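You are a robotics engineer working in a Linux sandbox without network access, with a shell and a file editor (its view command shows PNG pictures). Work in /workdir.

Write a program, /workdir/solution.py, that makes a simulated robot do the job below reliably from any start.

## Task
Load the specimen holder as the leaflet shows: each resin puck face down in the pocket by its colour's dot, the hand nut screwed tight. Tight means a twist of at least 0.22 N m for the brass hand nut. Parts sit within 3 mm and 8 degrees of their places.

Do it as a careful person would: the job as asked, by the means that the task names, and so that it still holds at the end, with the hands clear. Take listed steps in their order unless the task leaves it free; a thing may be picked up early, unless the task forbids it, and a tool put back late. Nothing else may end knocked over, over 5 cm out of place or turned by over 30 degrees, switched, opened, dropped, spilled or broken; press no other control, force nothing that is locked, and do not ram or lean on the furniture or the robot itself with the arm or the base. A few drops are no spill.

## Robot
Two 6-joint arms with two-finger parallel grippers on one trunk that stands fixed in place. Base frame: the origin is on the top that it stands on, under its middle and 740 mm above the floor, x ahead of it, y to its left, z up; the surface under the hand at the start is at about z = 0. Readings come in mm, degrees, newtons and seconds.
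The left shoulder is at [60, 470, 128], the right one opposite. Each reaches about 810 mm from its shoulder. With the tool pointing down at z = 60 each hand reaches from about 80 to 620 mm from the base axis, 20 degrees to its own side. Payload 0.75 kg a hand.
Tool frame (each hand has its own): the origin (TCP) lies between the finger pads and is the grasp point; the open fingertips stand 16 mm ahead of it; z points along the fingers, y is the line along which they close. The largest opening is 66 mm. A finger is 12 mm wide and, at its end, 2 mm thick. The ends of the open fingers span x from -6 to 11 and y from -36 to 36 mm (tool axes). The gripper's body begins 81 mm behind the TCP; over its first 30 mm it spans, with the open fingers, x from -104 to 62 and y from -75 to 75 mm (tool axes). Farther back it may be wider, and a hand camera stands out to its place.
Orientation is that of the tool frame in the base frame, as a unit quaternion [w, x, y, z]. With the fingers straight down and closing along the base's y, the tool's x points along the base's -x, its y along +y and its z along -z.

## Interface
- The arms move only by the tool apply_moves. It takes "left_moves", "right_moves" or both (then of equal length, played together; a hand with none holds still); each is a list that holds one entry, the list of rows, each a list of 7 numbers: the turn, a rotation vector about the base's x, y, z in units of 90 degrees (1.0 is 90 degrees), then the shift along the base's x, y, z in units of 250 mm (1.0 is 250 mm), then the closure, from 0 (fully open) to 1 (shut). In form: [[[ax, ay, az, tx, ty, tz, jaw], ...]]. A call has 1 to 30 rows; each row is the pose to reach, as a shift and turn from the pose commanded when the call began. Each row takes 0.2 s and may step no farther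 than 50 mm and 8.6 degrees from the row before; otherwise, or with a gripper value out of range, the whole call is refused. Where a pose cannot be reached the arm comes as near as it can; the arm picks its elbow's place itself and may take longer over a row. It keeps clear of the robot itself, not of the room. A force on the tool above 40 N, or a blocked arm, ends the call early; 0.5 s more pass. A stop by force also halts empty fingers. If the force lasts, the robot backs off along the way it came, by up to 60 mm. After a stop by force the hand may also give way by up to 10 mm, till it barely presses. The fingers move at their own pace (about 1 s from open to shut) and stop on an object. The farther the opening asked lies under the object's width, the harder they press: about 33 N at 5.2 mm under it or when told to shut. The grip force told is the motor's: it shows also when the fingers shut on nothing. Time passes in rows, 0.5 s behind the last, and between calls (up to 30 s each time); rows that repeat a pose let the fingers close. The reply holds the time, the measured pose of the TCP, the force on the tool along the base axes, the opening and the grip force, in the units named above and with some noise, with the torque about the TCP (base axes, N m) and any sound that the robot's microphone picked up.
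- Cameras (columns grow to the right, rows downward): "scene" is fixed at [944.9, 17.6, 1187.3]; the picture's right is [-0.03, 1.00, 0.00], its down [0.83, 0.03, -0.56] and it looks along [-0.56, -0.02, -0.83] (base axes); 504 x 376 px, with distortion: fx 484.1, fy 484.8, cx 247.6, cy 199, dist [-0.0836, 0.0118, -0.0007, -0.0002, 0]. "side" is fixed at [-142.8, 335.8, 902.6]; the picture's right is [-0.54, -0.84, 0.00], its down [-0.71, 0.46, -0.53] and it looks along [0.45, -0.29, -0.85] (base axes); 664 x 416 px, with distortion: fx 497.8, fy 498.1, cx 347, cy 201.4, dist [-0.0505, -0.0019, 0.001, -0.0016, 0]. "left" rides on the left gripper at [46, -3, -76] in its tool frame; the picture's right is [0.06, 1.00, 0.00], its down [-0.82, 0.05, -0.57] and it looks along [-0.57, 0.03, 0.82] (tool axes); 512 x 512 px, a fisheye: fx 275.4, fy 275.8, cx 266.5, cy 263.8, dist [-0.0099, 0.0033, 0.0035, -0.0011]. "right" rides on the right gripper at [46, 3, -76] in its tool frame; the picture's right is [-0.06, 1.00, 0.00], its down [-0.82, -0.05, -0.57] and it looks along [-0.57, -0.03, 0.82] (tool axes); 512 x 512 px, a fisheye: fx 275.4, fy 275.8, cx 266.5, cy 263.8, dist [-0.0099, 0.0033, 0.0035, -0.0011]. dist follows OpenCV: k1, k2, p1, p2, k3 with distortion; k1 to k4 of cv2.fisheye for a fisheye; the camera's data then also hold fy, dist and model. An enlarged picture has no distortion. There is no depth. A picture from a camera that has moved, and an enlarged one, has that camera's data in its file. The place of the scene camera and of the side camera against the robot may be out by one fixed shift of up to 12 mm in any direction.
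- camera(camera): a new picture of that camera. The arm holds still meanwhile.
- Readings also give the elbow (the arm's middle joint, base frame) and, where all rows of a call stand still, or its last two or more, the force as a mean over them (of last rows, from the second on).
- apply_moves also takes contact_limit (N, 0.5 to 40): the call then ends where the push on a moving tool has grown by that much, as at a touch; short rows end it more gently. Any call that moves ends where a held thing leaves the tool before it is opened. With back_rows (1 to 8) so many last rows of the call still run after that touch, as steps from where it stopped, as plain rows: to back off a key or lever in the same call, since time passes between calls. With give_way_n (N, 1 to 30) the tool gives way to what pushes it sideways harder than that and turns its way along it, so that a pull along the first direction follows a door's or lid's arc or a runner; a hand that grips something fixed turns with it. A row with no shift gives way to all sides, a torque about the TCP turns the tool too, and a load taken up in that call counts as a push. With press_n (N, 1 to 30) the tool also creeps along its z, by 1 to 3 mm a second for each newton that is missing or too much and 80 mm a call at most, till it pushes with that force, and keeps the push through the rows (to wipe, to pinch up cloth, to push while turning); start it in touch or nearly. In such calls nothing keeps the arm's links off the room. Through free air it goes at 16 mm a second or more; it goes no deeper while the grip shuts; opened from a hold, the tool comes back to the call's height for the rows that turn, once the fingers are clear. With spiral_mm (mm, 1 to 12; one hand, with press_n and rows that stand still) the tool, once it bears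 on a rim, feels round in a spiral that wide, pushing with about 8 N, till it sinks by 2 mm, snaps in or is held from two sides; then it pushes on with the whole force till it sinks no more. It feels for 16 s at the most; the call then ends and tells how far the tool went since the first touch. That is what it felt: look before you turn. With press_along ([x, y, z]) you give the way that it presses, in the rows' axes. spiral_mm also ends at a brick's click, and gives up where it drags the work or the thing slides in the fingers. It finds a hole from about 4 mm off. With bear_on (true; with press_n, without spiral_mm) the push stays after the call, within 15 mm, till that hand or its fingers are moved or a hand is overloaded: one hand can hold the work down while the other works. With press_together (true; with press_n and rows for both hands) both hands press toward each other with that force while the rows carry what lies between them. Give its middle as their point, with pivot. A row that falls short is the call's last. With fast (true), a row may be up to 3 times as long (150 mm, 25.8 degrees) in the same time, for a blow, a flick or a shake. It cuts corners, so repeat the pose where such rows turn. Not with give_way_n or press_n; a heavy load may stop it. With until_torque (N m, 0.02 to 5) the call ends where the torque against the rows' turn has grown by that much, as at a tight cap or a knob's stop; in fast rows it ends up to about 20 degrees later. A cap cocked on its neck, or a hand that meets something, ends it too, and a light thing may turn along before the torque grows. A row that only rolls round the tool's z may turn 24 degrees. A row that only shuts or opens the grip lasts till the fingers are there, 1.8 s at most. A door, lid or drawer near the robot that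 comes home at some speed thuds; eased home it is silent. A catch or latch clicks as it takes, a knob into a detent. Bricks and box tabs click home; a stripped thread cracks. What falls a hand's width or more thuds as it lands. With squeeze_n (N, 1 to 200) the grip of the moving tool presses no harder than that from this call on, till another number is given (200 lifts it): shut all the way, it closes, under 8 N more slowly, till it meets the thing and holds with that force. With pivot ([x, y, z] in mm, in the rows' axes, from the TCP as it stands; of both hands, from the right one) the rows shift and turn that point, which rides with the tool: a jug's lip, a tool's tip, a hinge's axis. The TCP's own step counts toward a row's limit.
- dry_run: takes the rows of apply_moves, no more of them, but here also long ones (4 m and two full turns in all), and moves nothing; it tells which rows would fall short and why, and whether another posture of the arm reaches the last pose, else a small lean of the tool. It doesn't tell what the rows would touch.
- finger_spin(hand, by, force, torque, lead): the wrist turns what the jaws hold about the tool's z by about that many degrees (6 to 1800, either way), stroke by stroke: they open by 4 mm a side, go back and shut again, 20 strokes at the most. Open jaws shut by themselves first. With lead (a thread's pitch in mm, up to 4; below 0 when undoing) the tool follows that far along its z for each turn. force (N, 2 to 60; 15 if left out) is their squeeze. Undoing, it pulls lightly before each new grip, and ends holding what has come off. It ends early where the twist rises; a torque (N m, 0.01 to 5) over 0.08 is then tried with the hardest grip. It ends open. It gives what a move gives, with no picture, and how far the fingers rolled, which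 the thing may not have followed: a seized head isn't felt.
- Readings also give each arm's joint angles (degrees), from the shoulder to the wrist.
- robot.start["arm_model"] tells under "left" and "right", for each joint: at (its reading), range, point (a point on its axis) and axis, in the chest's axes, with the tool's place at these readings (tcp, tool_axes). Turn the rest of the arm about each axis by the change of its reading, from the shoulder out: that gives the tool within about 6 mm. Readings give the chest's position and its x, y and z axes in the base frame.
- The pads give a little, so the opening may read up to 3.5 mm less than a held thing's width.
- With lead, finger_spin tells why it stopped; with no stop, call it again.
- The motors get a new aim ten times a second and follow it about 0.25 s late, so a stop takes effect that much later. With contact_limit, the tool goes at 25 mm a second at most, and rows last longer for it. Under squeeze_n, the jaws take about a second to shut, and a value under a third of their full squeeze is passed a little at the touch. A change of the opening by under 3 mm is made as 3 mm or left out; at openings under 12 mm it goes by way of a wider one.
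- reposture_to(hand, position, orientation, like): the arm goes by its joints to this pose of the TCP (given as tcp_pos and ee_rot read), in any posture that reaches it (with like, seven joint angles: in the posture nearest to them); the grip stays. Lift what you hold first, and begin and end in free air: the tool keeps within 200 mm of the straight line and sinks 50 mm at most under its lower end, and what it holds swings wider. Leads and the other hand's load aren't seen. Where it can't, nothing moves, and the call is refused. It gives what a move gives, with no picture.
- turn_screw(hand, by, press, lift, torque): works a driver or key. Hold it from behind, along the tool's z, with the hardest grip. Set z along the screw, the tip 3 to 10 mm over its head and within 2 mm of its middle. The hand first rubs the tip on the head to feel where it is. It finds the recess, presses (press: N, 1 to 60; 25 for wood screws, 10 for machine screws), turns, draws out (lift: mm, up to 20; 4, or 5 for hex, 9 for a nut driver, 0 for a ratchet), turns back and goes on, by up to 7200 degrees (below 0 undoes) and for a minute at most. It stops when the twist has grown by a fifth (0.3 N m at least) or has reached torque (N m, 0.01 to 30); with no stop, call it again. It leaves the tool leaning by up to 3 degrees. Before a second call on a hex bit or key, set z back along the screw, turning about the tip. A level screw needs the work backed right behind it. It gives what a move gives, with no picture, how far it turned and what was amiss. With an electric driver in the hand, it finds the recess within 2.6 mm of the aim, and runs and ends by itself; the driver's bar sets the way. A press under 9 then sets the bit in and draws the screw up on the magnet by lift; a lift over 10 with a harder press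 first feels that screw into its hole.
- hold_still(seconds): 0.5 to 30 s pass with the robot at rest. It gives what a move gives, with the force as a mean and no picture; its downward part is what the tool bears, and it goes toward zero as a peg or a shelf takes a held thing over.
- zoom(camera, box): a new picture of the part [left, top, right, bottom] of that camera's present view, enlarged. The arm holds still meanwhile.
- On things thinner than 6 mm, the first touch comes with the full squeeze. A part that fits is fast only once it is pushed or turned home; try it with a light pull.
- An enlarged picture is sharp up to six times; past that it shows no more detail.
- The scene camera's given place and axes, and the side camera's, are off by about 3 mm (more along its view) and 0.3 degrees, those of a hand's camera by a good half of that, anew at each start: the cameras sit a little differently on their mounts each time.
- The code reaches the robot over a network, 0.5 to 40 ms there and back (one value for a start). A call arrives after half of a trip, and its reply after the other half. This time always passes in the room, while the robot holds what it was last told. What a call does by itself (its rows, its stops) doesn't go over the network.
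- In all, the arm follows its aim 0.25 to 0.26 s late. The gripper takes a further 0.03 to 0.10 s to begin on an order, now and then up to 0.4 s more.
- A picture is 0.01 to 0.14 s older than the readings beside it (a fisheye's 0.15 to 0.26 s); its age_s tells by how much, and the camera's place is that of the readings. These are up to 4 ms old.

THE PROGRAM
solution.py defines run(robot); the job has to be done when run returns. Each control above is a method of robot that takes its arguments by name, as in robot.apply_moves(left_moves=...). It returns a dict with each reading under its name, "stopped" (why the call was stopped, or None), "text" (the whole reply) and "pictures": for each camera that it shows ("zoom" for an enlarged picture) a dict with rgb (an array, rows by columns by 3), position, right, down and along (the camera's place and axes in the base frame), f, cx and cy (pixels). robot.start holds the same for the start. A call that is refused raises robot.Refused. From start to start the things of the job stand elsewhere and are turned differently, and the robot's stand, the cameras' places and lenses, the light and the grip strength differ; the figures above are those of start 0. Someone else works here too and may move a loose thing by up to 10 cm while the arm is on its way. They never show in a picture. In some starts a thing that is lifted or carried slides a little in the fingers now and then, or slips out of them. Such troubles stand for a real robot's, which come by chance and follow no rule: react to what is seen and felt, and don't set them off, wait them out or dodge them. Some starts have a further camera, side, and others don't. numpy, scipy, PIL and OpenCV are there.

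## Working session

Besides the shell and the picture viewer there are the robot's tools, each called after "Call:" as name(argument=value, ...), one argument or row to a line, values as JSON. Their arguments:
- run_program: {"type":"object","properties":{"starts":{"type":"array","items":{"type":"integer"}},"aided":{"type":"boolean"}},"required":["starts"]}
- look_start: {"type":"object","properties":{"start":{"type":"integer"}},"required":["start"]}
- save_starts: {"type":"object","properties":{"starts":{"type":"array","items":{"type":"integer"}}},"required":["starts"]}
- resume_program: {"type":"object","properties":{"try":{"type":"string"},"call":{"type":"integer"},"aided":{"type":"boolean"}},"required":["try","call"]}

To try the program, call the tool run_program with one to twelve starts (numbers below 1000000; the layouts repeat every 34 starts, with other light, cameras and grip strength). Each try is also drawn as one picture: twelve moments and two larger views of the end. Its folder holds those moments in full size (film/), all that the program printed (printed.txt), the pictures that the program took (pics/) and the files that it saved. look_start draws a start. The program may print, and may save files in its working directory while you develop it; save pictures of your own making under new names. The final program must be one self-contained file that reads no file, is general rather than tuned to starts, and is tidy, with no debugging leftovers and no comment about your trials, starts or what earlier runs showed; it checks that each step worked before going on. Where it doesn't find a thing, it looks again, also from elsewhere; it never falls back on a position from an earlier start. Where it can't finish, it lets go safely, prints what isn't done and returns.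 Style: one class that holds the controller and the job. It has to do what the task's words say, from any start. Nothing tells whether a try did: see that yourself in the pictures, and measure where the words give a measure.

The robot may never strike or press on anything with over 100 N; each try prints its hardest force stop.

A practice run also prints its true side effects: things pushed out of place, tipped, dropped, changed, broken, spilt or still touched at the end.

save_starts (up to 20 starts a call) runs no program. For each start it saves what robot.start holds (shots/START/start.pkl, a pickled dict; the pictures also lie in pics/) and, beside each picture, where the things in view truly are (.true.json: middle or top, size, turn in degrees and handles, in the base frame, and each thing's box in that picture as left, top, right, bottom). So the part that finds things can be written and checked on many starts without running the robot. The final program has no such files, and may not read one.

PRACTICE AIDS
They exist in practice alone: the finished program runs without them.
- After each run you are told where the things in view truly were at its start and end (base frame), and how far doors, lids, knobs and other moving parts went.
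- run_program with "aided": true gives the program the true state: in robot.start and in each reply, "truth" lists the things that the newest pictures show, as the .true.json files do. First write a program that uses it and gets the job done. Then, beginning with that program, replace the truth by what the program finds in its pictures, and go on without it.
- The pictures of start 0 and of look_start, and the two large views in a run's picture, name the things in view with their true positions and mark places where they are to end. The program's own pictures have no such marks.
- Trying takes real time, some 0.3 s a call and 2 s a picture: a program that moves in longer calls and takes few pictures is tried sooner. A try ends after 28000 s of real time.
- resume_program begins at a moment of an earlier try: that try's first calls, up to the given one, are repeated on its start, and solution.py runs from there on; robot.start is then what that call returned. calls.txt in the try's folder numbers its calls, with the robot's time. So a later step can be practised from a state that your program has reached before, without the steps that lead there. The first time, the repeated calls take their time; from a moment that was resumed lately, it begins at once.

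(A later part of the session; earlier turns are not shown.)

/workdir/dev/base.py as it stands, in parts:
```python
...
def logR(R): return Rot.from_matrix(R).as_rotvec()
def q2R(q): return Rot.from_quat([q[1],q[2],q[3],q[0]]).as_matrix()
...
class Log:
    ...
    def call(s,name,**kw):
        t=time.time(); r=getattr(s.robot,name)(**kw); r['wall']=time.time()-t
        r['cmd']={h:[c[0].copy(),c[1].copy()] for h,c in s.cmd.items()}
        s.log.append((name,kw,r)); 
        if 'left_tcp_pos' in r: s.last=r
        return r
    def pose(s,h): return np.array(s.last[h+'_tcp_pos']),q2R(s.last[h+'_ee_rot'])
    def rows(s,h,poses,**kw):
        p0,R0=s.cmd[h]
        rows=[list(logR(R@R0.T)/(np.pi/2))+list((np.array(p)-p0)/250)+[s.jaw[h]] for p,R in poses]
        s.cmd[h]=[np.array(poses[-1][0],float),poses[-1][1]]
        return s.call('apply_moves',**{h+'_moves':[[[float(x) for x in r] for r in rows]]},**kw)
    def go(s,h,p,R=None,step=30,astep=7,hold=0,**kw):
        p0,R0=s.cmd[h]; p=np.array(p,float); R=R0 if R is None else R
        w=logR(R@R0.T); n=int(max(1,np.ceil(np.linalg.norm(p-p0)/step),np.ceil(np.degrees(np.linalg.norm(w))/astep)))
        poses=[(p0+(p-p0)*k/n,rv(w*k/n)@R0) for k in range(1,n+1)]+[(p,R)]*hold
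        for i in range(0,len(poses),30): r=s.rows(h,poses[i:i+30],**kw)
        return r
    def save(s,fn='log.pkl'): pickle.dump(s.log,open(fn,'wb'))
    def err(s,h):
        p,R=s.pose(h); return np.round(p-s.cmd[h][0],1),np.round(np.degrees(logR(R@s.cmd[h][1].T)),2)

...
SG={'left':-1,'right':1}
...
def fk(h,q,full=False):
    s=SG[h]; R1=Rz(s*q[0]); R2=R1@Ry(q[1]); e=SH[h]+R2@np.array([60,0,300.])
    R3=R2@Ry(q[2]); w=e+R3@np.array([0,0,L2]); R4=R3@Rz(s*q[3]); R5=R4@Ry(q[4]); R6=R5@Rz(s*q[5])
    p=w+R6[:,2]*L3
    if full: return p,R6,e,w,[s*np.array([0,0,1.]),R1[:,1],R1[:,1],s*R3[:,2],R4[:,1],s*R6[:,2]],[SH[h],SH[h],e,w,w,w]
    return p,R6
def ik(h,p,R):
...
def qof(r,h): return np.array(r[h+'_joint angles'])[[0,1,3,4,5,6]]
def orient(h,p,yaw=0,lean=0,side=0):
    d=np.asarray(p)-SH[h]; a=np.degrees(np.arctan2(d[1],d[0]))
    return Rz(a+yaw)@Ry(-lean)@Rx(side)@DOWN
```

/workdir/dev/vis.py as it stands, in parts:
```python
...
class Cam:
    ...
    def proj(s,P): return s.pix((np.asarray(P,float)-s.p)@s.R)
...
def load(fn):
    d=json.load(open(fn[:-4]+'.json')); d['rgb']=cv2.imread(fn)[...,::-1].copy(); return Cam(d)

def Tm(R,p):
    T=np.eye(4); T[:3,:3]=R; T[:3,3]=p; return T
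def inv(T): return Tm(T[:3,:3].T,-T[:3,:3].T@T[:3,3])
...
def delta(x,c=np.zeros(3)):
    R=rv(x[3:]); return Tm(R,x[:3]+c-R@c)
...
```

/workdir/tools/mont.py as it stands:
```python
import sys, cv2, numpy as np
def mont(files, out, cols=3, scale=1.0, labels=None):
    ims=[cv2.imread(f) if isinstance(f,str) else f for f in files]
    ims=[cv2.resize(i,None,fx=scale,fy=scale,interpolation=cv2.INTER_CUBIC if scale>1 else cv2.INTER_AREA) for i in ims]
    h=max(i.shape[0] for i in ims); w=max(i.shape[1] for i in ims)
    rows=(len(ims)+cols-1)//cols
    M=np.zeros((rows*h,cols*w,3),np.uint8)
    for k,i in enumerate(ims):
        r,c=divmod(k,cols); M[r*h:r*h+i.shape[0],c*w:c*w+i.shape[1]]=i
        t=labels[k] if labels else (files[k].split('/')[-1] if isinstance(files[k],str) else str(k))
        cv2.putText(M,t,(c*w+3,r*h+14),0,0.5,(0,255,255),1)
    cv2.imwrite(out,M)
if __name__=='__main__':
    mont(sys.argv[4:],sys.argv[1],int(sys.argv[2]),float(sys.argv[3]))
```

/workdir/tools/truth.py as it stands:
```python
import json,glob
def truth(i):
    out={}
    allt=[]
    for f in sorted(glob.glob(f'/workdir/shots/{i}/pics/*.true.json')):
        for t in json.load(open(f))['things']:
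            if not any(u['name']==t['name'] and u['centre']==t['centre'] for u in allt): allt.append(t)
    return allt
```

```bash
cd /workdir; cat > dev/calib3.py <<'E'
from calib import *
from scipy.optimize import least_squares
D=pickle.load(open('/workdir/v/cal3.pkl','rb'))
L=pickle.load(open('/workdir/runs/006_start3/log.pkl','rb'))
sg={}
for h in ('left','right'):
    q0=qof(L[0][2],h); s=np.zeros(6)
    for n,kw,r in L:
        if 'time' in r and 'left_tcp_pos' in r:
            q=qof(r,h); s=np.where(abs(q-q0)>.5,np.sign(q-q0),s); q0=q; sg[h,r['time']]=s
def grav(h,q):
    p,R,e,w,ax,pt=fk(h,q,True); ms=[((SH[h]+e)/2,.8,2),((e+w)/2,.7,3),(w+R[:,2]*80-R[:,0]*10,.9,6)]
    return np.array([sum(m*9.81e-3*np.cross(c-pt[j],[0,0,-1])@ax[j] for c,m,k in ms if j<k) for j in range(6)])
for h in ('left','right'):
    d=[x for x in D if x[0]==h]
    def res(x,mode):
        o=[]
        for _,r,T0,T1,_ in d:
            Tt=Tm(q2R(r[h+'_ee_rot']),r[h+'_tcp_pos']); q=qof(r,h); M=inv(Tt)@T0
            dq=x[:6].copy()
            if mode>=1: dq=dq+x[12:18]*sg[h,r['time']]
            if mode>=2: dq=dq+x[18:24]*grav(h,q)
            if mode>=3: dq=dq+x[24:30]*np.tanh(grav(h,q)/.03)
            p0,R0=fk(h,q); p,R=fk(h,q+dq)
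            T=Tm(R,p)@inv(Tm(R0,p0))@Tt@M@delta(x[6:12]*[1,1,1,.01745,.01745,.01745])
            A=T@inv(M); B=T1@inv(M)
            o.append(np.r_[A[:3,3]-B[:3,3],np.degrees(logR(A[:3,:3]@B[:3,:3].T))*3])
        return np.r_[np.ravel(o),x*.3]
    for mode in (0,1,2,3):
        s=least_squares(res,np.zeros([12,18,24,30][mode]),args=(mode,)); r=s.fun[:6*len(d)].reshape(-1,6)/[1,1,1,3,3,3]
        print(h,mode,'rms',np.round(r.std(0),2),'x',*np.round(s.x,2).reshape(-1,6))
    if h=='left':
        for x,rr in zip(d,r): print(np.round(qof(x[1],h)),sg[h,x[1]['time']],np.round(rr,1))
E
cd dev; python3 calib3.py
```

```text
left 0 rms [1.06 1.16 0.76 0.43 0.32 0.18] x [ 0.07  0.41 -0.41 -0.57  0.32 -2.06] [ 0.27  0.45 -1.86 -0.07 -0.82  0.99]
left 1 rms [1.03 1.14 0.75 0.44 0.32 0.18] x [ 0.06  0.41 -0.41 -0.56  0.32 -2.06] [ 0.29  0.49 -1.82 -0.06 -0.81  1.01] [0.04 0.02 0.04 0.05 0.05 0.01]
left 2 rms [1.03 1.14 0.72 0.44 0.32 0.18] x [ 0.06  0.27 -0.7  -0.56  0.32 -2.01] [ 0.35  0.48 -1.78 -0.05 -0.84  1.04] [0.04 0.   0.05 0.05 0.04 0.01] [ 0.    0.02  0.08 -0.   -0.2  -0.35]
left 3 rms [1.02 1.12 0.72 0.44 0.32 0.18] x [ 0.06  0.13 -0.39 -0.56  0.33 -2.  ] [ 0.35  0.45 -1.78 -0.04 -0.85  1.04] [0.04 0.01 0.05 0.05 0.04 0.01] [ 0.    0.03  0.1  -0.22 -0.47  0.06] [ 0.    0.13 -0.39  0.05  0.04 -0.05]
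[ 70.  34.  50. -19. 102.  66.] [ 1.  1. -1. -1.  1.  1.] [-0.5 -0.7  0.4  0.1 -0.1 -0. ]
[62. 17. 74. -8. 83.  7.] [-1. -1.  1.  1. -1. -1.] [ 0.7  1.2 -0.5 -0.1  0.2 -0.1]
[ 77.  22.  69. -25.  88.  67.] [ 1.  1. -1. -1.  1.  1.] [-0.1 -0.5  0.7  0.2 -0.1  0.1]
[ 13.  -0. 102.  20.  84. -96.] [-1. -1.  1.  1. -1. -1.] [-1.9  1.7 -1.3 -0.5 -0.4  0.3]
[ 32.  10.  84.  10.  91. -64.] [ 1.  1. -1. -1.  1.  1.] [-2.2 -2.4  0.6  1.  -0.7 -0.1]
[ 33. -13. 120.   5.  64.  28.] [ 1. -1.  1. -1. -1.  1.] [ 0.7  1.5 -1.5 -0.6  0.1 -0.5]
[ 46.  -4. 106. -14.  75. -54.] [ 1.  1. -1. -1.  1. -1.] [ 1.2  1.1 -0.7 -0.6  0.3 -0.2]
[ 22.   2. 100.  21.  78. -87.] [-1.  1. -1.  1.  1. -1.] [-0.4  1.5 -1.4 -0.6 -0.1  0.3]
[  36.   20.   82.   -1.   91. -109.] [ 1.  1. -1. -1.  1. -1.] [ 0.1 -0.  -0.7 -0.1  0.1  0.4]
[ 53.   9. 102. -22.  78.  65.] [ 1. -1.  1. -1. -1.  1.] [-0.2 -1.3 -0.2  0.3  0.1  0.2]
[  51.   -8.  122.  -31.   53. -100.] [-1. -1.  1. -1. -1. -1.] [-0.3 -1.   0.3  0.5 -0.3  0.1]
[ 53.  -1. 101.  -2.  84. -23.] [ 1.  1. -1.  1.  1.  1.] [ 0.8  0.4  1.  -0.4  0.4 -0.2]
[  44.   18.   72.   -6.   89. -118.] [-1.  1. -1. -1.  1. -1.] [-0.6 -0.4 -0.6  0.4 -0.3 -0. ]
[  74.   40.   44.  -28.  108. -116.] [ 1.  1. -1. -1.  1.  1.] [ 0.6 -1.   0.3  0.1  0.4  0.1]
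[ 61.  -3. 101. -16.  86. -65.] [-1. -1.  1.  1. -1.  1.] [ 2.   1.1  0.7 -0.5  0.6  0.1]
[ 69.  20.  77. -18. 104. -33.] [ 1.  1. -1. -1.  1.  1.] [-0.1  0.3  0.7 -0.3 -0.  -0.1]
[ 41.  -6. 111.   4.  69.  79.] [-1. -1.  1.  1. -1.  1.] [ 0.5 -0.1 -0.1 -0.   0.3 -0. ]
[ 57.  24.  65. -10.  96. -81.] [ 1.  1. -1. -1.  1. -1.] [ 0.7  1.  -0.3 -0.3  0.3 -0.1]
[ 30. -26. 128.  10.  54. -24.] [-1. -1.  1.  1. -1.  1.] [ 0.8  0.8 -0.1 -0.3  0.2  0.1]
[ 55.   4. 102. -26.  72.  86.] [ 1.  1. -1. -1.  1.  1.] [-0.3 -0.8 -0.   0.3 -0.   0.2]
[ 34.  -8. 106.   3.  71. -74.] [-1. -1.  1.  1. -1. -1.] [-1.9 -2.4  0.4  0.9 -0.6 -0.1]
[  48.   12.   91.  -11.   67. -121.] [ 1.  1. -1. -1. -1. -1.] [ 0.  -0.3 -0.5 -0.1 -0.2  0.1]
[ 70. -10. 111. -28.  76.  89.] [ 1. -1.  1. -1. -1.  1.] [ 1.3  0.1  1.  -0.1  0.3  0. ]
[  46.   -1.  107.  -21.   66. -111.] [-1.  1.  1.  1. -1. -1.] [-0.9 -1.3 -0.   0.5 -0.2  0.1]
[ 37.   5.  97. -11.  79. -18.] [-1.  1. -1.  1.  1.  1.] [-1.2 -1.1  0.6  0.5 -0.2  0.2]
[ 38. -16. 123.   9.  56. -12.] [ 1. -1.  1.  1. -1.  1.] [ 1.   0.3  1.1 -0.1  0.4 -0.1]
right 0 rms [0.81 0.65 0.46 0.17 0.2  0.11] x [-0.06  0.07 -0.25  0.61  0.22 -2.07] [-1.34  0.02  0.48  0.    0.91 -1.27]
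right 1 rms [0.8  0.65 0.45 0.17 0.2  0.1 ] x [-0.05  0.07 -0.26  0.6   0.22 -2.07] [-1.34  0.01  0.47  0.    0.91 -1.26] [ 0.   -0.01 -0.01  0.    0.01 -0.05]
right 2 rms [0.8  0.65 0.45 0.16 0.2  0.1 ] x [-0.06  0.17 -0.1   0.6   0.21 -2.07] [-1.33  0.06  0.4   0.    0.91 -1.27] [-0.   -0.   -0.01  0.    0.   -0.04] [ 0.   -0.02 -0.04  0.   -0.06  0.06]
right 3 rms [0.8  0.64 0.45 0.17 0.2  0.1 ] x [-0.06  0.08 -0.05  0.6   0.21 -2.07] [-1.34  0.06  0.4   0.    0.91 -1.27] [-0.   -0.   -0.01  0.    0.   -0.04] [-0.   -0.02 -0.04 -0.03 -0.1   0.01] [-0.    0.08 -0.05  0.01  0.01  0.01]
```

```bash
cd /workdir; python3 - <<'E'
import sys; sys.path.insert(0,'dev')
from base import *
import matplotlib
E
python3 - <<'E'
import sys; sys.path.insert(0,'dev')
from base import *
L=pickle.load(open('runs/005_start0/log.pkl','rb'))
h='left'; A=[];B=[]
def jac(h,q):
    p,R,e,w,ax,pt=fk(h,q,True); return np.array([np.r_[np.cross(a,p-o)/1000,a] for a,o in zip(ax,pt)]).T
off=np.mean([ik(h,r[h+'_tcp_pos'],q2R(r[h+'_ee_rot']))-qof(r,h) for n,kw,r in L if n=='apply_moves'],0); print(off)
for n,kw,r in L:
    if n=='apply_moves':
        q=qof(r,h); qc=ik(h,*r['cmd'][h])-off; tau=jac(h,q).T@np.r_[r[h+'_force'],r[h+'_wrist_torque']]
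        A.append(q-qc); B.append(tau)
A=np.array(A);B=np.array(B)
for j in range(6):
    k=np.polyfit(B[:,j],A[:,j],1); print(j,'deg/Nm, offset',k.round(3),'res',(A[:,j]-np.polyval(k,B[:,j])).std().round(3),'range',A[:,j].min().round(2),A[:,j].max().round(2),B[:,j].min().round(2),B[:,j].max().round(2))
L=pickle.load(open('runs/006_start3/log.pkl','rb'))
h='right'; q0=None
for n,kw,r in L[:128]:
    if n=='hold_still':
        q=qof(r,h)
        if q0 is not None and abs(q-q0).max()>1:
            qc=ik(h,*r['cmd'][h])-off; tau=jac(h,q).T@np.r_[r[h+'_force'],r[h+'_wrist_torque']]
            print(q,np.round(q-q0),np.round(q-qc,2),np.round(tau,2))
        q0=q
E
```

```text
[ 0.01397625 -0.11681175  0.09037209 -0.04809185 -0.02390334  0.05569233]
0 deg/Nm, offset [0.07  0.031] res 0.155 range -0.3 0.27 -0.57 0.62
1 deg/Nm, offset [-0.051 -0.02 ] res 0.487 range -0.85 0.89 -1.05 1.34
2 deg/Nm, offset [0.246 0.448] res 0.144 range -0.13 1.13 -2.33 2.21
3 deg/Nm, offset [0.    0.052] res 0.0 range 0.05 0.05 -0.26 0.32
4 deg/Nm, offset [-0.169 -0.242] res 0.146 range -0.63 0.1 -1.58 1.22
5 deg/Nm, offset [2.504 0.027] res 0.131 range -0.26 0.26 -0.03 0.07
[ 15.9 -10.9 110.6  19.7  70.  -55.1] [  5.  20.  -1.  19. -30. -54.] [-0.84 -0.07 -0.9   0.39  2.46 -0.24] [ 0.23  0.03  1.25 -0.16  0.93  0.01]
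[ 63.7  10.6  98.8 -36.4  75.3 113.6] [ 48.  22. -12. -56.   5. 169.] [ 0.3  -0.87  0.85 -0.3   0.11 -0.24] [-0.79  0.29  1.88  0.39  1.02  0.02]
[ 47.1 -37.2 141.7 -17.4  43.   19.5] [-17. -48.  43.  19. -32. -94.] [-0.72 -0.65 -0.68  2.24  1.22 -2.62] [ 0.25 -0.23 -1.58 -0.05 -0.75 -0.01]
[53.1  5.  89.3 -8.7 79.4 35.6] [  6.  42. -52.   9.  36.  16.] [-0.59 -0.75  0.34  0.56  0.03 -1.26] [-0.36  0.33  1.88 -0.1   1.07 -0.03]
[  18.     7.5   91.2   15.7  101.4 -116.8] [ -35.    2.    2.   24.   22. -152.] [ 0.15  0.66 -1.96 -0.15  2.5   0.57] [ 0.05 -0.7  -0.5   0.08 -0.01  0.02]
[ 56.9  26.3  54.8 -11.1  97.   27.3] [ 39.  19. -36. -27.  -4. 144.] [-0.3  -0.24 -0.17  0.86  0.33 -0.6 ] [-0.18  0.62  2.07  0.19  1.58  0.01]
[52.  25.2 63.   0.1 96.7 61.9] [-5. -1.  8. 11. -0. 35.] [ 0.19  0.68  0.08 -0.21  0.01  0.15] [ 0.52  0.97  0.22  0.29 -0.46 -0.02]
[ 33.4 -12.1 106.8 -10.5  75.9 -11. ] [-19. -37.  44. -11. -21. -73.] [-0.66  0.53 -1.13  1.78  1.3  -1.53] [ 0.07 -0.18 -1.75 -0.12 -0.91  0.  ]
[ 32.7   1.5  90.5  -5.1 101.   30.6] [ -1.  14. -16.   5.  25.  42.] [-0.17 -0.64 -0.09  0.24  0.21 -0.44] [ 0.05  0.03  1.42  0.08  0.74 -0.01]
[ 27.  -16.8 125.6  23.8  66.6 -99.2] [  -6.  -18.   35.   29.  -34. -130.] [-0.28  0.95 -1.75 -0.13  3.07  0.22] [-0.36 -0.23 -1.75  0.15 -0.84 -0.01]
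[ 55.  -16.7 114.7 -29.9  75.8  95.9] [ 28.   0. -11. -54.   9. 195.] [ 0.5  -0.87  0.16 -0.44  0.65 -0.18] [-0.27  0.21  0.85  0.07  0.44 -0.03]
[ 71.9   2.3  95.3 -20.9  71.1  54.7] [ 17.  19. -19.   9.  -5. -41.] [ 0.05 -0.89  0.74  0.11 -0.   -0.21] [-0.5   0.08  1.5   0.03  1.14  0.01]Traceback (most recent call last):
  File "<stdin>", line 3, in <module>
ModuleNotFoundError: No module named 'matplotlib'
```

```bash
cd /workdir; cat >> dev/base.py <<'E'
def R2q(R):
    x,y,z,w=Rot.from_matrix(R).as_quat(); return [float(w),float(x),float(y),float(z)]
def sync(L,h,p,R):
    r=L.call('reposture_to',hand=h,position=[float(x) for x in p],orientation=R2q(R),like=L.last[h+'_joint angles'])
    L.cmd[h]=[np.array(p,float),R]; r['cmd'][h]=[np.array(p,float),R]; return r
def jgo(L,h,q,hold=0,mm=40,deg=7.5,**kw):
    q0=ik(h,*L.cmd[h]); k=1
    while True:
        ps=[fk(h,q0+(q-q0)*i/k) for i in range(k+1)]
        if all(np.linalg.norm(a[0]-b[0])<mm and np.degrees(np.linalg.norm(logR(a[1]@b[1].T)))<deg for a,b in zip(ps,ps[1:])): break
        k+=1
    ps=ps[1:]+[ps[-1]]*hold
    for i in range(0,len(ps),30):
        r=L.rows(h,ps[i:i+30],**kw)
        bad=[v for k,v in r.items() if 'reach' in k]
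        if bad or r['stopped']: print('SHORT',bad,r['stopped']); sync(L,h,*L.pose(h)); break
    return r
E
cat > solution.py <<'E'
import sys, os; sys.path.insert(0,'/workdir/dev')
from vis import *
def zoomat(L,name,P,half):
    c=Cam(L.call('camera',camera=name)['pictures'][name]); u=c.proj(P); H,W=c.rgb.shape[:2]
    u=np.clip(u,half,[W-half,H-half])
    return L.call('zoom',camera=name,box=[int(u[0]-half),int(u[1]-half),int(u[0]+half),int(u[1]+half)])
def friction(L):
    h='left'
    for p,yaw,lean in (([300,0,150],0,10),([330,300,150],30,0),([180,280,150],-60,35)):
        R=orient(h,p,yaw,lean); t=L.last['time']; r=sync(L,h,p,R); print('sync',r['time']-t,*L.err(h))
        q0=ik(h,p,R)
        for j in range(6):
            for d in (3,0,-3,0):
                q=q0.copy(); q[j]+=d; r=jgo(L,h,q,mm=15); r['tag']=('j',j,d)
        rng=np.random.default_rng(0)
        for k in range(12):
            q=q0+rng.uniform(-3,3,6); r=jgo(L,h,q,mm=15); r['tag']=('r',k)
            r=L.call('hold_still',seconds=1)
    r=sync(L,h,*L.pose(h)); print(r['text'])
def gripper(L):
    h='left'; cam=Cam(L.robot.start['pictures']['scene'])
    for j in (0.25,0.5,0.75,1.0,0.0):
        L.jaw[h]=j; r=L.go(h,L.cmd[h][0]); print(j,r[h+'_opening'],r[h+'_gripper_force'],r['time']); L.call('camera',camera=h)
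    p=np.array([330,0,330.]); v=(p-cam.p); v/=np.linalg.norm(v); z=np.array([0,-1,0.]); z-=v*(z@v); z/=np.linalg.norm(z)
    sync(L,'right',[250,-430,260],orient('right',[250,-430,260]))
    for j in (0,1):
      L.jaw[h]=j
      for x in (v,np.cross(z,v),-v):
        R=np.array([x,np.cross(z,x),z]).T
        try: sync(L,h,p,R); L.go(h,p,R,hold=4)
        except Exception as e: print(e); continue
        zoomat(L,'scene',p-z*100,85); zoomat(L,'scene',p-z*25,35)
def parts(L):
    T=L.robot.start['truth']
    for h in ('left','right'): p=[250,430*(1 if h=='left' else -1),260]; sync(L,h,p,orient(h,p))
    for t in sorted(T,key=lambda t:-t['centre'][1]):
        n=t['name']; c=np.array(t['centre']); h='left' if c[1]>50 else 'right'
        if 'board' in n or 'leaflet' in n or ('puck' in n and t['tilt']==0 and 'black' not in n): continue
        for yaw,lean in ((0,-10),(-70*SG[h],25)):
            R=orient(h,c,yaw,lean); p=c+R@np.array([15,0,-75.]); p[2]=max(p[2],105); p[0]=min(p[0],400)
            q=ik(h,p,R)
            if q is None or q[4]>125: continue
            jgo(L,h,q); L.call('hold_still',seconds=.5)
            zoomat(L,h,c,130 if t['size'][0]>100 else 55)
def run(robot):
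    L=Log(robot); k=int(os.getcwd().split('start')[-1])
    try: {2:friction,0:gripper}.get(k,parts)(L)
    finally: L.save()
E
```

```text
(no output)
```

Call:
run_program(
  starts=[0,2,6,33,32],
  aided=true,
)

```text
start 0: the program ran to its end; ended at 38 s after 47 calls; force stops 0; side effects: none; picture: runs/007_start0/film.png
truly, at the start (base frame, mm): levelling plate middle [309.0, -21.0, 38.0], turned -85.0 degrees; silver pocket disc middle [360.0, 185.0, 30.0], turned -95.0 degrees; brass drive pin middle [430.0, 344.0, 20.0], turned 151.0 degrees; brass drive pin middle [371.0, 296.0, 29.0], turned -95.0 degrees; brass drive pin middle [290.0, 344.0, 20.0], turned -115.0 degrees; red resin puck middle [239.0, -264.0, 30.0], turned -87.0 degrees; yellow resin puck middle [208.0, 70.0, 12.0], turned 106.0 degrees; green resin puck middle [221.0, 323.0, 30.0], turned -81.0 degrees; blue resin puck middle [236.0, -196.0, 30.0], turned -87.0 degrees; black resin puck middle [226.0, 238.0, 30.0], turned -151.0 degrees; white resin puck middle [242.0, -332.0, 30.0], turned -87.0 degrees; blue pressure plate middle [367.0, -230.0, 28.0], turned -87.0 degrees; brass hand nut middle [306.0, -353.0, 26.0], turned -76.0 degrees; grey specimen holder board middle [324.0, 212.0, 9.0], turned -95.0 degrees; beige specimen holder board middle [331.0, -260.0, 9.0], turned -87.0 degrees; specimen holder leaflet middle [592.0, -14.0, 133.0], turned -88.0 degrees
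truly, at the end (base frame, mm): levelling plate middle [309.0, -21.0, 38.0], turned -85.0 degrees; silver pocket disc middle [360.0, 185.0, 30.0], turned -95.0 degrees; brass drive pin middle [430.0, 344.0, 20.0], turned 151.0 degrees; brass drive pin middle [371.0, 296.0, 29.0], turned -95.0 degrees; brass drive pin middle [290.0, 344.0, 20.0], turned -115.0 degrees; red resin puck middle [239.0, -264.0, 30.0], turned -87.0 degrees; yellow resin puck middle [208.0, 70.0, 12.0], turned 106.0 degrees; green resin puck middle [221.0, 323.0, 30.0], turned -81.0 degrees; blue resin puck middle [236.0, -196.0, 30.0], turned -87.0 degrees; black resin puck middle [226.0, 238.0, 30.0], turned -151.0 degrees; white resin puck middle [242.0, -332.0, 30.0], turned -87.0 degrees; blue pressure plate middle [367.0, -230.0, 28.0], turned -87.0 degrees; brass hand nut middle [306.0, -353.0, 26.0], turned -76.0 degrees; beige specimen holder board middle [331.0, -260.0, 9.0], turned -87.0 degrees; specimen holder leaflet middle [592.0, -14.0, 133.0], turned -88.0 degrees; grey specimen holder board middle [324.0, 212.0, 9.0], turned -95.0 degrees
0.25 50.1 0.1 1.4
0.5 33.0 0.1 2.4
0.75 15.9 0.0 3.4
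1.0 0.0 25.5 4.3
0.0 66.0 0.0 6.0

start 2: the program ran to its end; ended at 161 s after 148 calls; force stops 0; side effects: none; picture: runs/007_start2/film.png
truly, at the start (base frame, mm): levelling plate middle [291.0, -52.0, 38.0], turned -90.0 degrees; silver pocket disc middle [373.0, 151.0, 30.0], turned -90.0 degrees; brass drive pin middle [430.0, 262.0, 29.0], turned -90.0 degrees; brass drive pin middle [375.0, 262.0, 29.0], turned -90.0 degrees; brass drive pin middle [318.0, 294.0, 20.0], turned -143.0 degrees; red resin puck middle [232.0, -309.0, 30.0], turned 101.0 degrees; yellow resin puck middle [243.0, 107.0, 30.0], turned -90.0 degrees; green resin puck middle [182.0, 293.0, 12.0], turned -161.0 degrees; blue resin puck middle [248.0, -254.0, 30.0], turned -94.0 degrees; black resin puck middle [243.0, 175.0, 30.0], turned -90.0 degrees; white resin puck middle [248.0, -416.0, 30.0], turned 83.0 degrees; blue pressure plate middle [374.0, -303.0, 28.0], turned -94.0 degrees; brass hand nut middle [352.0, -423.0, 26.0], turned 130.0 degrees; grey specimen holder board middle [335.0, 175.0, 9.0], turned -90.0 degrees; specimen holder leaflet middle [583.0, -60.0, 133.0], turned -90.0 degrees; beige specimen holder board middle [334.0, -328.0, 9.0], turned -94.0 degrees
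truly, at the end (base frame, mm): levelling plate middle [291.0, -52.0, 38.0], turned -90.0 degrees; silver pocket disc middle [373.0, 151.0, 30.0], turned -90.0 degrees; brass drive pin middle [430.0, 262.0, 29.0], turned -90.0 degrees; brass drive pin middle [375.0, 262.0, 29.0], turned -90.0 degrees; brass drive pin middle [318.0, 294.0, 20.0], turned -143.0 degrees; red resin puck middle [232.0, -309.0, 30.0], turned 101.0 degrees; yellow resin puck middle [243.0, 107.0, 30.0], turned -90.0 degrees; green resin puck middle [182.0, 293.0, 12.0], turned -161.0 degrees; blue resin puck middle [248.0, -254.0, 30.0], turned -94.0 degrees; black resin puck middle [243.0, 175.0, 30.0], turned -90.0 degrees; white resin puck middle [248.0, -416.0, 30.0], turned 83.0 degrees; blue pressure plate middle [374.0, -303.0, 28.0], turned -94.0 degrees; brass hand nut middle [352.0, -423.0, 26.0], turned 130.0 degrees; grey specimen holder board middle [335.0, 175.0, 9.0], turned -90.0 degrees; specimen holder leaflet middle [583.0, -60.0, 133.0], turned -90.0 degrees; beige specimen holder board middle [334.0, -328.0, 9.0], turned -94.0 degrees
sync 1.4 [-2.2  3.7 -8.8] [1.26 0.63 0.1 ]
sync 1.7000000000000028 [-0.2 -0.5 -6.5] [ 0.82  1.02 -0.55]
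sync 2.5 [ 0.   1.1 -2.6] [ 0.84  0.39 -0.35]
time: 161.3
left_tcp_pos: [188.4, 289.6, 140.3]
left_ee_rot: [0.123, 0.805, 0.522, -0.256]
left_force: [0.4, -0.3, 1.9]
left_wrist_torque: [0.0, 0.07, 0.0]
left_opening: 65.9
left_gripper_force: 0.1
left_joint angles: [25.3, -24.8, 0.0, 137.8, 34.3, 74.0, -100.6]
left_elbow: [-5.0, 500.8, 424.9]
right_tcp_pos: [273.8, -91.2, 279.4]
right_ee_rot: [-0.006, -0.002, 1.0, -0.008]
right_force: [-0.1, -0.5, 1.4]
right_wrist_torque: [0.01, -0.01, 0.01]
right_opening: 65.9
right_gripper_force: 0.1
right_joint angles: [60.4, 18.4, 0.0, 55.1, 0.3, 107.7, 60.3]
right_elbow: [135.0, -339.0, 394.0]
chest position: [0.0, 0.0, 128.2]
chest axes: [[1.0, 0.0, 0.0], [0.0, 1.0, 0.0], [0.0, 0.0, 1.0]]

start 6: the program ran to its end; ended at 66 s after 67 calls; force stops 0; side effects: none; picture: runs/007_start6/film.png
truly, at the start (base frame, mm): levelling plate middle [307.0, -29.0, 38.0], turned -88.0 degrees; silver pocket disc middle [354.0, 171.0, 30.0], turned -89.0 degrees; brass drive pin middle [410.0, 301.0, 29.0], turned -83.0 degrees; brass drive pin middle [434.0, 345.0, 20.0], turned 179.0 degrees; brass drive pin middle [288.0, 335.0, 6.0], turned 7.0 degrees; red resin puck middle [246.0, -249.0, 30.0], turned -92.0 degrees; yellow resin puck middle [244.0, 124.0, 30.0], turned -83.0 degrees; green resin puck middle [233.0, 363.0, 12.0], turned -49.0 degrees; blue resin puck middle [249.0, -181.0, 30.0], turned -92.0 degrees; black resin puck middle [235.0, 192.0, 30.0], turned -83.0 degrees; white resin puck middle [237.0, -322.0, 30.0], turned -83.0 degrees; blue pressure plate middle [377.0, -226.0, 28.0], turned -92.0 degrees; brass hand nut middle [358.0, -374.0, 17.0], turned -169.0 degrees; grey specimen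 holder board middle [327.0, 203.0, 9.0], turned -83.0 degrees; beige specimen holder board middle [338.0, -252.0, 9.0], turned -92.0 degrees; specimen holder leaflet middle [587.0, 1.0, 133.0], turned -92.0 degrees
truly, at the end (base frame, mm): levelling plate middle [307.0, -29.0, 38.0], turned -88.0 degrees; silver pocket disc middle [354.0, 171.0, 30.0], turned -89.0 degrees; brass drive pin middle [410.0, 301.0, 29.0], turned -83.0 degrees; brass drive pin middle [434.0, 345.0, 20.0], turned 179.0 degrees; brass drive pin middle [288.0, 335.0, 6.0], turned 7.0 degrees; red resin puck middle [246.0, -249.0, 30.0], turned -92.0 degrees; yellow resin puck middle [244.0, 124.0, 30.0], turned -83.0 degrees; green resin puck middle [233.0, 363.0, 12.0], turned -49.0 degrees; blue resin puck middle [249.0, -181.0, 30.0], turned -92.0 degrees; black resin puck middle [235.0, 192.0, 30.0], turned -83.0 degrees; white resin puck middle [237.0, -322.0, 30.0], turned -83.0 degrees; blue pressure plate middle [377.0, -226.0, 28.0], turned -92.0 degrees; brass hand nut middle [358.0, -374.0, 17.0], turned -169.0 degrees; grey specimen holder board middle [327.0, 203.0, 9.0], turned -83.0 degrees; beige specimen holder board middle [338.0, -252.0, 9.0], turned -92.0 degrees; specimen holder leaflet middle [587.0, 1.0, 133.0], turned -92.0 degrees
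SHORT ["row 10 (row 10: the arm would meet the robot's body; short by 4.0 mm and 7.0 degrees)"] None

start 33: the program ran to its end; ended at 65 s after 67 calls; force stops 0; side effects: none; picture: runs/007_start33/film.png
truly, at the start (base frame, mm): levelling plate middle [275.0, -10.0, 38.0], turned -180.0 degrees; silver pocket disc middle [373.0, 201.0, 30.0], turned -90.0 degrees; brass drive pin middle [455.0, 366.0, 6.0], turned -1.0 degrees; brass drive pin middle [309.0, 339.0, 29.0], turned 113.0 degrees; brass drive pin middle [320.0, 312.0, 29.0], turned -90.0 degrees; red resin puck middle [239.0, -239.0, 30.0], turned -88.0 degrees; yellow resin puck middle [254.0, 120.0, 30.0], turned -1.0 degrees; green resin puck middle [187.0, 286.0, 12.0], turned 180.0 degrees; blue resin puck middle [250.0, -181.0, 30.0], turned -157.0 degrees; black resin puck middle [255.0, 204.0, 30.0], turned -180.0 degrees; white resin puck middle [218.0, -332.0, 30.0], turned -164.0 degrees; blue pressure plate middle [368.0, -206.0, 28.0], turned -88.0 degrees; brass hand nut middle [495.0, -336.0, 8.0], turned 11.0 degrees; beige specimen holder board middle [331.0, -235.0, 9.0], turned -88.0 degrees; grey specimen holder board middle [335.0, 225.0, 9.0], turned -90.0 degrees; specimen holder leaflet middle [583.0, 117.0, 133.0], turned -89.0 degrees
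truly, at the end (base frame, mm): levelling plate middle [276.0, -11.0, 38.0], turned -180.0 degrees; silver pocket disc middle [373.0, 201.0, 30.0], turned -90.0 degrees; brass drive pin middle [455.0, 366.0, 6.0], turned -1.0 degrees; brass drive pin middle [309.0, 339.0, 29.0], turned 113.0 degrees; brass drive pin middle [320.0, 312.0, 29.0], turned -90.0 degrees; red resin puck middle [239.0, -239.0, 30.0], turned -88.0 degrees; yellow resin puck middle [254.0, 120.0, 30.0], turned -1.0 degrees; green resin puck middle [187.0, 286.0, 12.0], turned 180.0 degrees; blue resin puck middle [250.0, -181.0, 30.0], turned -157.0 degrees; black resin puck middle [255.0, 204.0, 30.0], turned -180.0 degrees; white resin puck middle [218.0, -332.0, 30.0], turned -164.0 degrees; blue pressure plate middle [368.0, -206.0, 28.0], turned -88.0 degrees; brass hand nut middle [495.0, -336.0, 8.0], turned 11.0 degrees; grey specimen holder board middle [335.0, 225.0, 9.0], turned -90.0 degrees; beige specimen holder board middle [331.0, -235.0, 9.0], turned -88.0 degrees; specimen holder leaflet middle [583.0, 117.0, 133.0], turned -89.0 degrees
SHORT ["row 11 (row 11: the arm would meet the robot's body; short by 6.0 mm and 8.0 degrees)"] None

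start 32: the program ran to its end; ended at 72 s after 76 calls; force stops 0; side effects: none; picture: runs/007_start32/film.png
truly, at the start (base frame, mm): levelling plate middle [354.0, -17.0, 38.0], turned 178.0 degrees; silver pocket disc middle [373.0, 201.0, 30.0], turned -90.0 degrees; brass drive pin middle [316.0, 342.0, 20.0], turned -94.0 degrees; brass drive pin middle [320.0, 312.0, 29.0], turned 24.0 degrees; brass drive pin middle [469.0, 325.0, 20.0], turned 166.0 degrees; red resin puck middle [239.0, -263.0, 30.0], turned -91.0 degrees; yellow resin puck middle [243.0, 157.0, 30.0], turned -90.0 degrees; green resin puck middle [153.0, 327.0, 12.0], turned 29.0 degrees; blue resin puck middle [241.0, -195.0, 30.0], turned -91.0 degrees; black resin puck middle [243.0, 225.0, 30.0], turned -90.0 degrees; white resin puck middle [238.0, -331.0, 30.0], turned -91.0 degrees; blue pressure plate middle [370.0, -238.0, 28.0], turned -91.0 degrees; brass hand nut middle [471.0, -354.0, 18.0], turned -95.0 degrees; grey specimen holder board middle [335.0, 225.0, 9.0], turned -90.0 degrees; beige specimen holder board middle [331.0, -265.0, 9.0], turned -91.0 degrees; specimen holder leaflet middle [577.0, -44.0, 133.0], turned -90.0 degrees
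truly, at the end (base frame, mm): levelling plate middle [354.0, -17.0, 38.0], turned 178.0 degrees; silver pocket disc middle [373.0, 201.0, 30.0], turned -90.0 degrees; brass drive pin middle [316.0, 342.0, 20.0], turned -94.0 degrees; brass drive pin middle [320.0, 312.0, 29.0], turned 24.0 degrees; brass drive pin middle [469.0, 325.0, 20.0], turned 166.0 degrees; red resin puck middle [239.0, -263.0, 30.0], turned -91.0 degrees; yellow resin puck middle [243.0, 157.0, 30.0], turned -90.0 degrees; green resin puck middle [153.0, 327.0, 12.0], turned 29.0 degrees; blue resin puck middle [241.0, -195.0, 30.0], turned -91.0 degrees; black resin puck middle [243.0, 225.0, 30.0], turned -90.0 degrees; white resin puck middle [238.0, -331.0, 30.0], turned -91.0 degrees; blue pressure plate middle [370.0, -238.0, 28.0], turned -91.0 degrees; brass hand nut middle [471.0, -354.0, 18.0], turned -95.0 degrees; grey specimen holder board middle [335.0, 225.0, 9.0], turned -90.0 degrees; beige specimen holder board middle [331.0, -265.0, 9.0], turned -91.0 degrees; specimen holder leaflet middle [577.0, -44.0, 133.0], turned -90.0 degrees
SHORT ["row 6 (row 6: the arm would meet the robot's body; short by 2.0 mm and 4.0 degrees)"] None
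SHORT ["row 11 (row 11: the arm would meet the robot's body; short by 3.0 mm and 4.0 degrees)"] None
```

```bash
cd /workdir; python3 tools/mont.py v/a.png 4 1 runs/007_start0/pics/*zoom.png; python3 tools/mont.py v/b.png 5 0.8 runs/007_start0/pics/*left.png; python3 tools/mont.py v/c.png 5 0.8 runs/007_start6/pics/*zoom.png
python3 - <<'E'
import sys; sys.path.insert(0,'dev')
from base import *
np.set_printoptions(suppress=True,linewidth=200)
L=pickle.load(open('runs/007_start2/log.pkl','rb'))
h='left'
off=np.array([0,-.117,.09,0,0,0])
q0=None
for n,kw,r in L[1:]:
    q=qof(r,h); qc=ik(h,*r['cmd'][h])-off
    t=r.get('tag',(n,))
    if t[0]=='j': print(f'{t[2]}:{(q-qc)[t[1]]:.2f}',end=' | ' if t[2]==0 else ' ')
    elif t[0]=='r': print('\n',np.round(qc-q0,1),np.round(q-qc,1),end=' ')
    elif t[0]=='hold_still': print(np.round(q-qc,1),end='')
    else: print('\n',n,q,np.round(q-qc,1))
    q0=qc
E
```

```text
 reposture_to [63.  28.3 66.4  0.  76.7  0.1] [ 0.1  0.3  1.  -0.   0.1  0.1]
3:-0.05 0:0.15 | -3:0.05 0:-0.05 | 3:0.15 0:1.95 | -3:1.95 0:0.05 | 3:0.39 0:0.69 | -3:1.09 0:-0.01 | 3:-0.50 0:0.30 | -3:0.40 0:-0.40 | 3:-0.26 0:0.44 | -3:0.64 0:0.04 | 3:-0.20 0:0.20 | -3:-0.20 0:-0.10 | 
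 [ 0.8 -1.4 -2.8 -2.9  1.9  2.5] [-0.2  1.9  0.9  0.2 -0.1 -0.2] [-0.1  1.9  0.8  0.2 -0.  -0.2]
 [-0.2  2.8  3.   5.5  0.  -5.5] [ 0.1 -0.   0.6 -0.2 -0.3 -0. ] [ 0.1 -0.   0.6 -0.1 -0.3 -0. ]
 [ 1.5 -4.2  1.1 -4.6  0.3  3.2] [-0.3  1.7  0.3  0.4 -0.2 -0.3] [-0.2  1.6  0.4  0.  -0.2 -0.1]
 [-3.3  2.3 -4.2 -0.3 -1.2  0.6] [ 0.2  0.2  1.2 -0.   0.  -0.2] [ 0.2  0.2  1.1 -0.  -0.1 -0.2]
 [ 1.9 -0.2  5.8  5.1  0.1  0. ] [-0.2  0.5  0.1 -0.2  0.  -0.2] [-0.1  0.5  0.2 -0.2  0.  -0.2]
 [ 0.4  0.  -5.2 -1.6 -1.  -2. ] [-0.3  0.5  0.9  0.1  0.3  0. ] [-0.2  0.6  0.7  0.1  0.3  0. ]
 [-1.2  3.   4.8 -2.2  0.3  0.1] [ 0.1  0.2 -0.   0.4  0.  -0. ] [ 0.1  0.3  0.3  0.1  0.  -0. ]
 [ 0.7 -3.3 -3.3  3.2 -2.1  1.8] [-0.3  2.1  0.8 -0.1  0.3 -0.2] [-0.3  2.   0.6 -0.1  0.3 -0.2]
 [-3.1  3.   2.4 -3.9  3.9 -3.4] [ 0.2  0.4 -0.   0.3 -0.1  0.2] [ 0.1  0.4  0.1  0.2 -0.1  0.1]
 [ 1.5 -4.1 -2.   3.3 -3.9 -0. ] [-0.2  1.9  1.  -0.2  0.3  0.1] [-0.2  1.9  0.8 -0.1  0.2  0.1]
 [ 0.4  0.3 -2.2 -1.3  0.4  3.7] [-0.4  1.7  1.1  0.4 -0.1 -0.4] [-0.3  1.6  1.   0.4 -0.1 -0.4]
 [-1.2  4.5  1.6 -2.8  2.   1.5] [ 0.3  0.4 -0.  -0.   0.2  0.1] [ 0.2  0.4 -0.  -0.   0.2  0.1]
 reposture_to [ 32.4  -4.3 111.5  -0.2  74.1  29.7] [ 0.2  1.2  0.1 -0.2  0.  -0.3]
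3:-0.30 0:0.10 | -3:0.00 0:-0.30 | 3:-0.05 0:1.25 | -3:1.25 0:-0.05 | 3:-0.02 0:0.88 | -3:0.98 0:0.08 | 3:-0.30 0:0.50 | -3:0.30 0:-0.20 | 3:-0.46 0:0.34 | -3:0.24 0:-0.26 | 3:-0.10 0:0.40 | -3:0.00 0:-0.40 | 
 [ 0.8 -1.4 -2.8 -2.9  1.9  2.5] [-0.2  1.2  0.9  0.1 -0.  -0.2] [-0.2  1.1  0.8  0.1 -0.  -0.2]
 [-0.2  2.8  3.   5.5  0.  -5.5] [-0.  -0.   0.1 -0.2 -0.1  0.3] [-0.  -0.   0.1 -0.2 -0.1  0.3]
 [ 1.5 -4.2  1.1 -4.6  0.3  3.2] [-0.1  1.3 -0.1  0.2 -0.  -0.1] [-0.1  1.3 -0.   0.2 -0.  -0.1]
 [-3.3  2.3 -4.2 -0.3 -1.2  0.6] [ 0.   0.1  1.2  0.2  0.  -0.3] [ 0.   0.1  1.1  0.2 -0.1 -0.3]
 [ 1.9 -0.2  5.8  5.1  0.1  0. ] [-0.2  0.4 -0.  -0.2 -0.1 -0. ] [-0.1  0.4  0.1  0.  -0.1 -0. ]
 [ 0.4  0.  -5.2 -1.6 -1.  -2. ] [-0.1  0.3  1.2  0.1 -0.   0.1] [-0.1  0.3  1.1 -0.  -0.1  0.1]
 [-1.2  3.   4.8 -2.2  0.3  0.1] [ 0.1  0.   0.2  0.3 -0.1 -0. ] [ 0.1  0.   0.2  0.3 -0.1 -0. ]
 [ 0.7 -3.3 -3.3  3.2 -2.1  1.8] [-0.2  1.2  1.  -0.2  0.2 -0.2] [-0.2  1.2  0.9 -0.2  0.2 -0.2]
 [-3.1  3.   2.4 -3.9  3.9 -3.4] [ 0.   0.2  0.1  0.5 -0.1 -0.2] [-0.1  0.2  0.2  0.4 -0.1 -0.2]
 [ 1.5 -4.1 -2.   3.3 -3.9 -0. ] [-0.3  1.2  1.  -0.3  0.3 -0.3] [-0.3  1.2  0.9 -0.2  0.3 -0.3]
 [ 0.4  0.3 -2.2 -1.3  0.4  3.7] [-0.3  0.9  0.7  0.3  0.2 -0.3] [-0.3  0.9  0.6  0.3  0.2 -0.3]
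 [-1.2  4.5  1.6 -2.8  2.   1.5] [ 0.2  0.1 -0.   0.1 -0.1 -0.2] [ 0.2  0.2 -0.  -0.  -0.  -0.2]
 reposture_to [  27.3  -26.8  138.4   36.2   73.3 -102.8] [ 0.3  0.6 -0.1 -0.6  0.1  0.2]
3:-0.03 0:0.37 | -3:0.37 0:-0.13 | 3:-0.23 0:0.57 | -3:0.47 0:-0.03 | 3:-0.10 0:0.90 | -3:0.90 0:0.00 | 3:-0.60 0:0.10 | -3:0.00 0:-0.80 | 3:-0.24 0:0.26 | -3:0.16 0:-0.24 | 3:-0.38 0:0.22 | -3:0.22 0:0.12 | 
 [ 0.8 -1.4 -2.8 -2.9  1.9  2.5] [-0.5  0.6  1.2  0.2 -0.1 -0.7] [-0.2  0.4  1.  -0.1 -0.1 -0.2]
 [-0.2  2.8  3.   5.5  0.  -5.5] [ 0.  -0.4 -0.1 -0.8 -0.1  0.5] [ 0.  -0.3  0.  -0.7 -0.1  0.5]
 [ 1.5 -4.2  1.1 -4.6  0.3  3.2] [-0.2  0.6  0.1  0.1 -0.4 -0. ] [ 0.1  0.4  0.1 -0.1 -0.4  0.2]
 [-3.3  2.3 -4.2 -0.3 -1.2  0.6] [-0.2 -0.3  1.1 -0.3  0.3 -0.3] [-0.2 -0.3  1.  -0.2  0.2 -0.3]
 [ 1.9 -0.2  5.8  5.1  0.1  0. ] [ 0.1  0.2  0.1 -0.3 -0.3 -0.2] [ 0.1  0.2  0.1 -0.3 -0.2 -0.2]
 [ 0.4  0.  -5.2 -1.6 -1.  -2. ] [-0.1  0.1  1.1 -0.1  0.   0.4] [-0.1  0.1  1.  -0.1  0.   0.4]
 [-1.2  3.   4.8 -2.2  0.3  0.1] [ 0.3 -0.1 -0.1 -0.  -0.2 -0.1] [ 0.3 -0.1 -0.  -0.1 -0.2 -0.1]
 [ 0.7 -3.3 -3.3  3.2 -2.1  1.8] [-0.2  0.7  0.8 -0.4  0.2 -0. ] [-0.2  0.5  0.8 -0.4  0.1 -0. ]
 [-3.1  3.   2.4 -3.9  3.9 -3.4] [ 0.4 -0.2  0.1  0.1 -0.3  0.5] [ 0.4 -0.2  0.2  0.1 -0.3  0.5]
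 [ 1.5 -4.1 -2.   3.3 -3.9 -0. ] [ 0.2  0.7  0.8 -0.6  0.2  0.1] [ 0.2  0.6  0.8 -0.6  0.1  0.1]
 [ 0.4  0.3 -2.2 -1.3  0.4  3.7] [ 0.1  0.3  1.  -0.2 -0.3 -0. ] [ 0.1  0.3  0.9 -0.3 -0.3 -0. ]
 [-1.2  4.5  1.6 -2.8  2.   1.5] [ 0.1 -0.2  0.  -0.  -0.1 -0.1] [ 0.1 -0.1  0.1 -0.1 -0.  -0.1]
 reposture_to [  25.3  -24.8  137.8   34.3   74.  -100.6] [ 0.  -0.   0.1  0.   0.1 -0.1]
```

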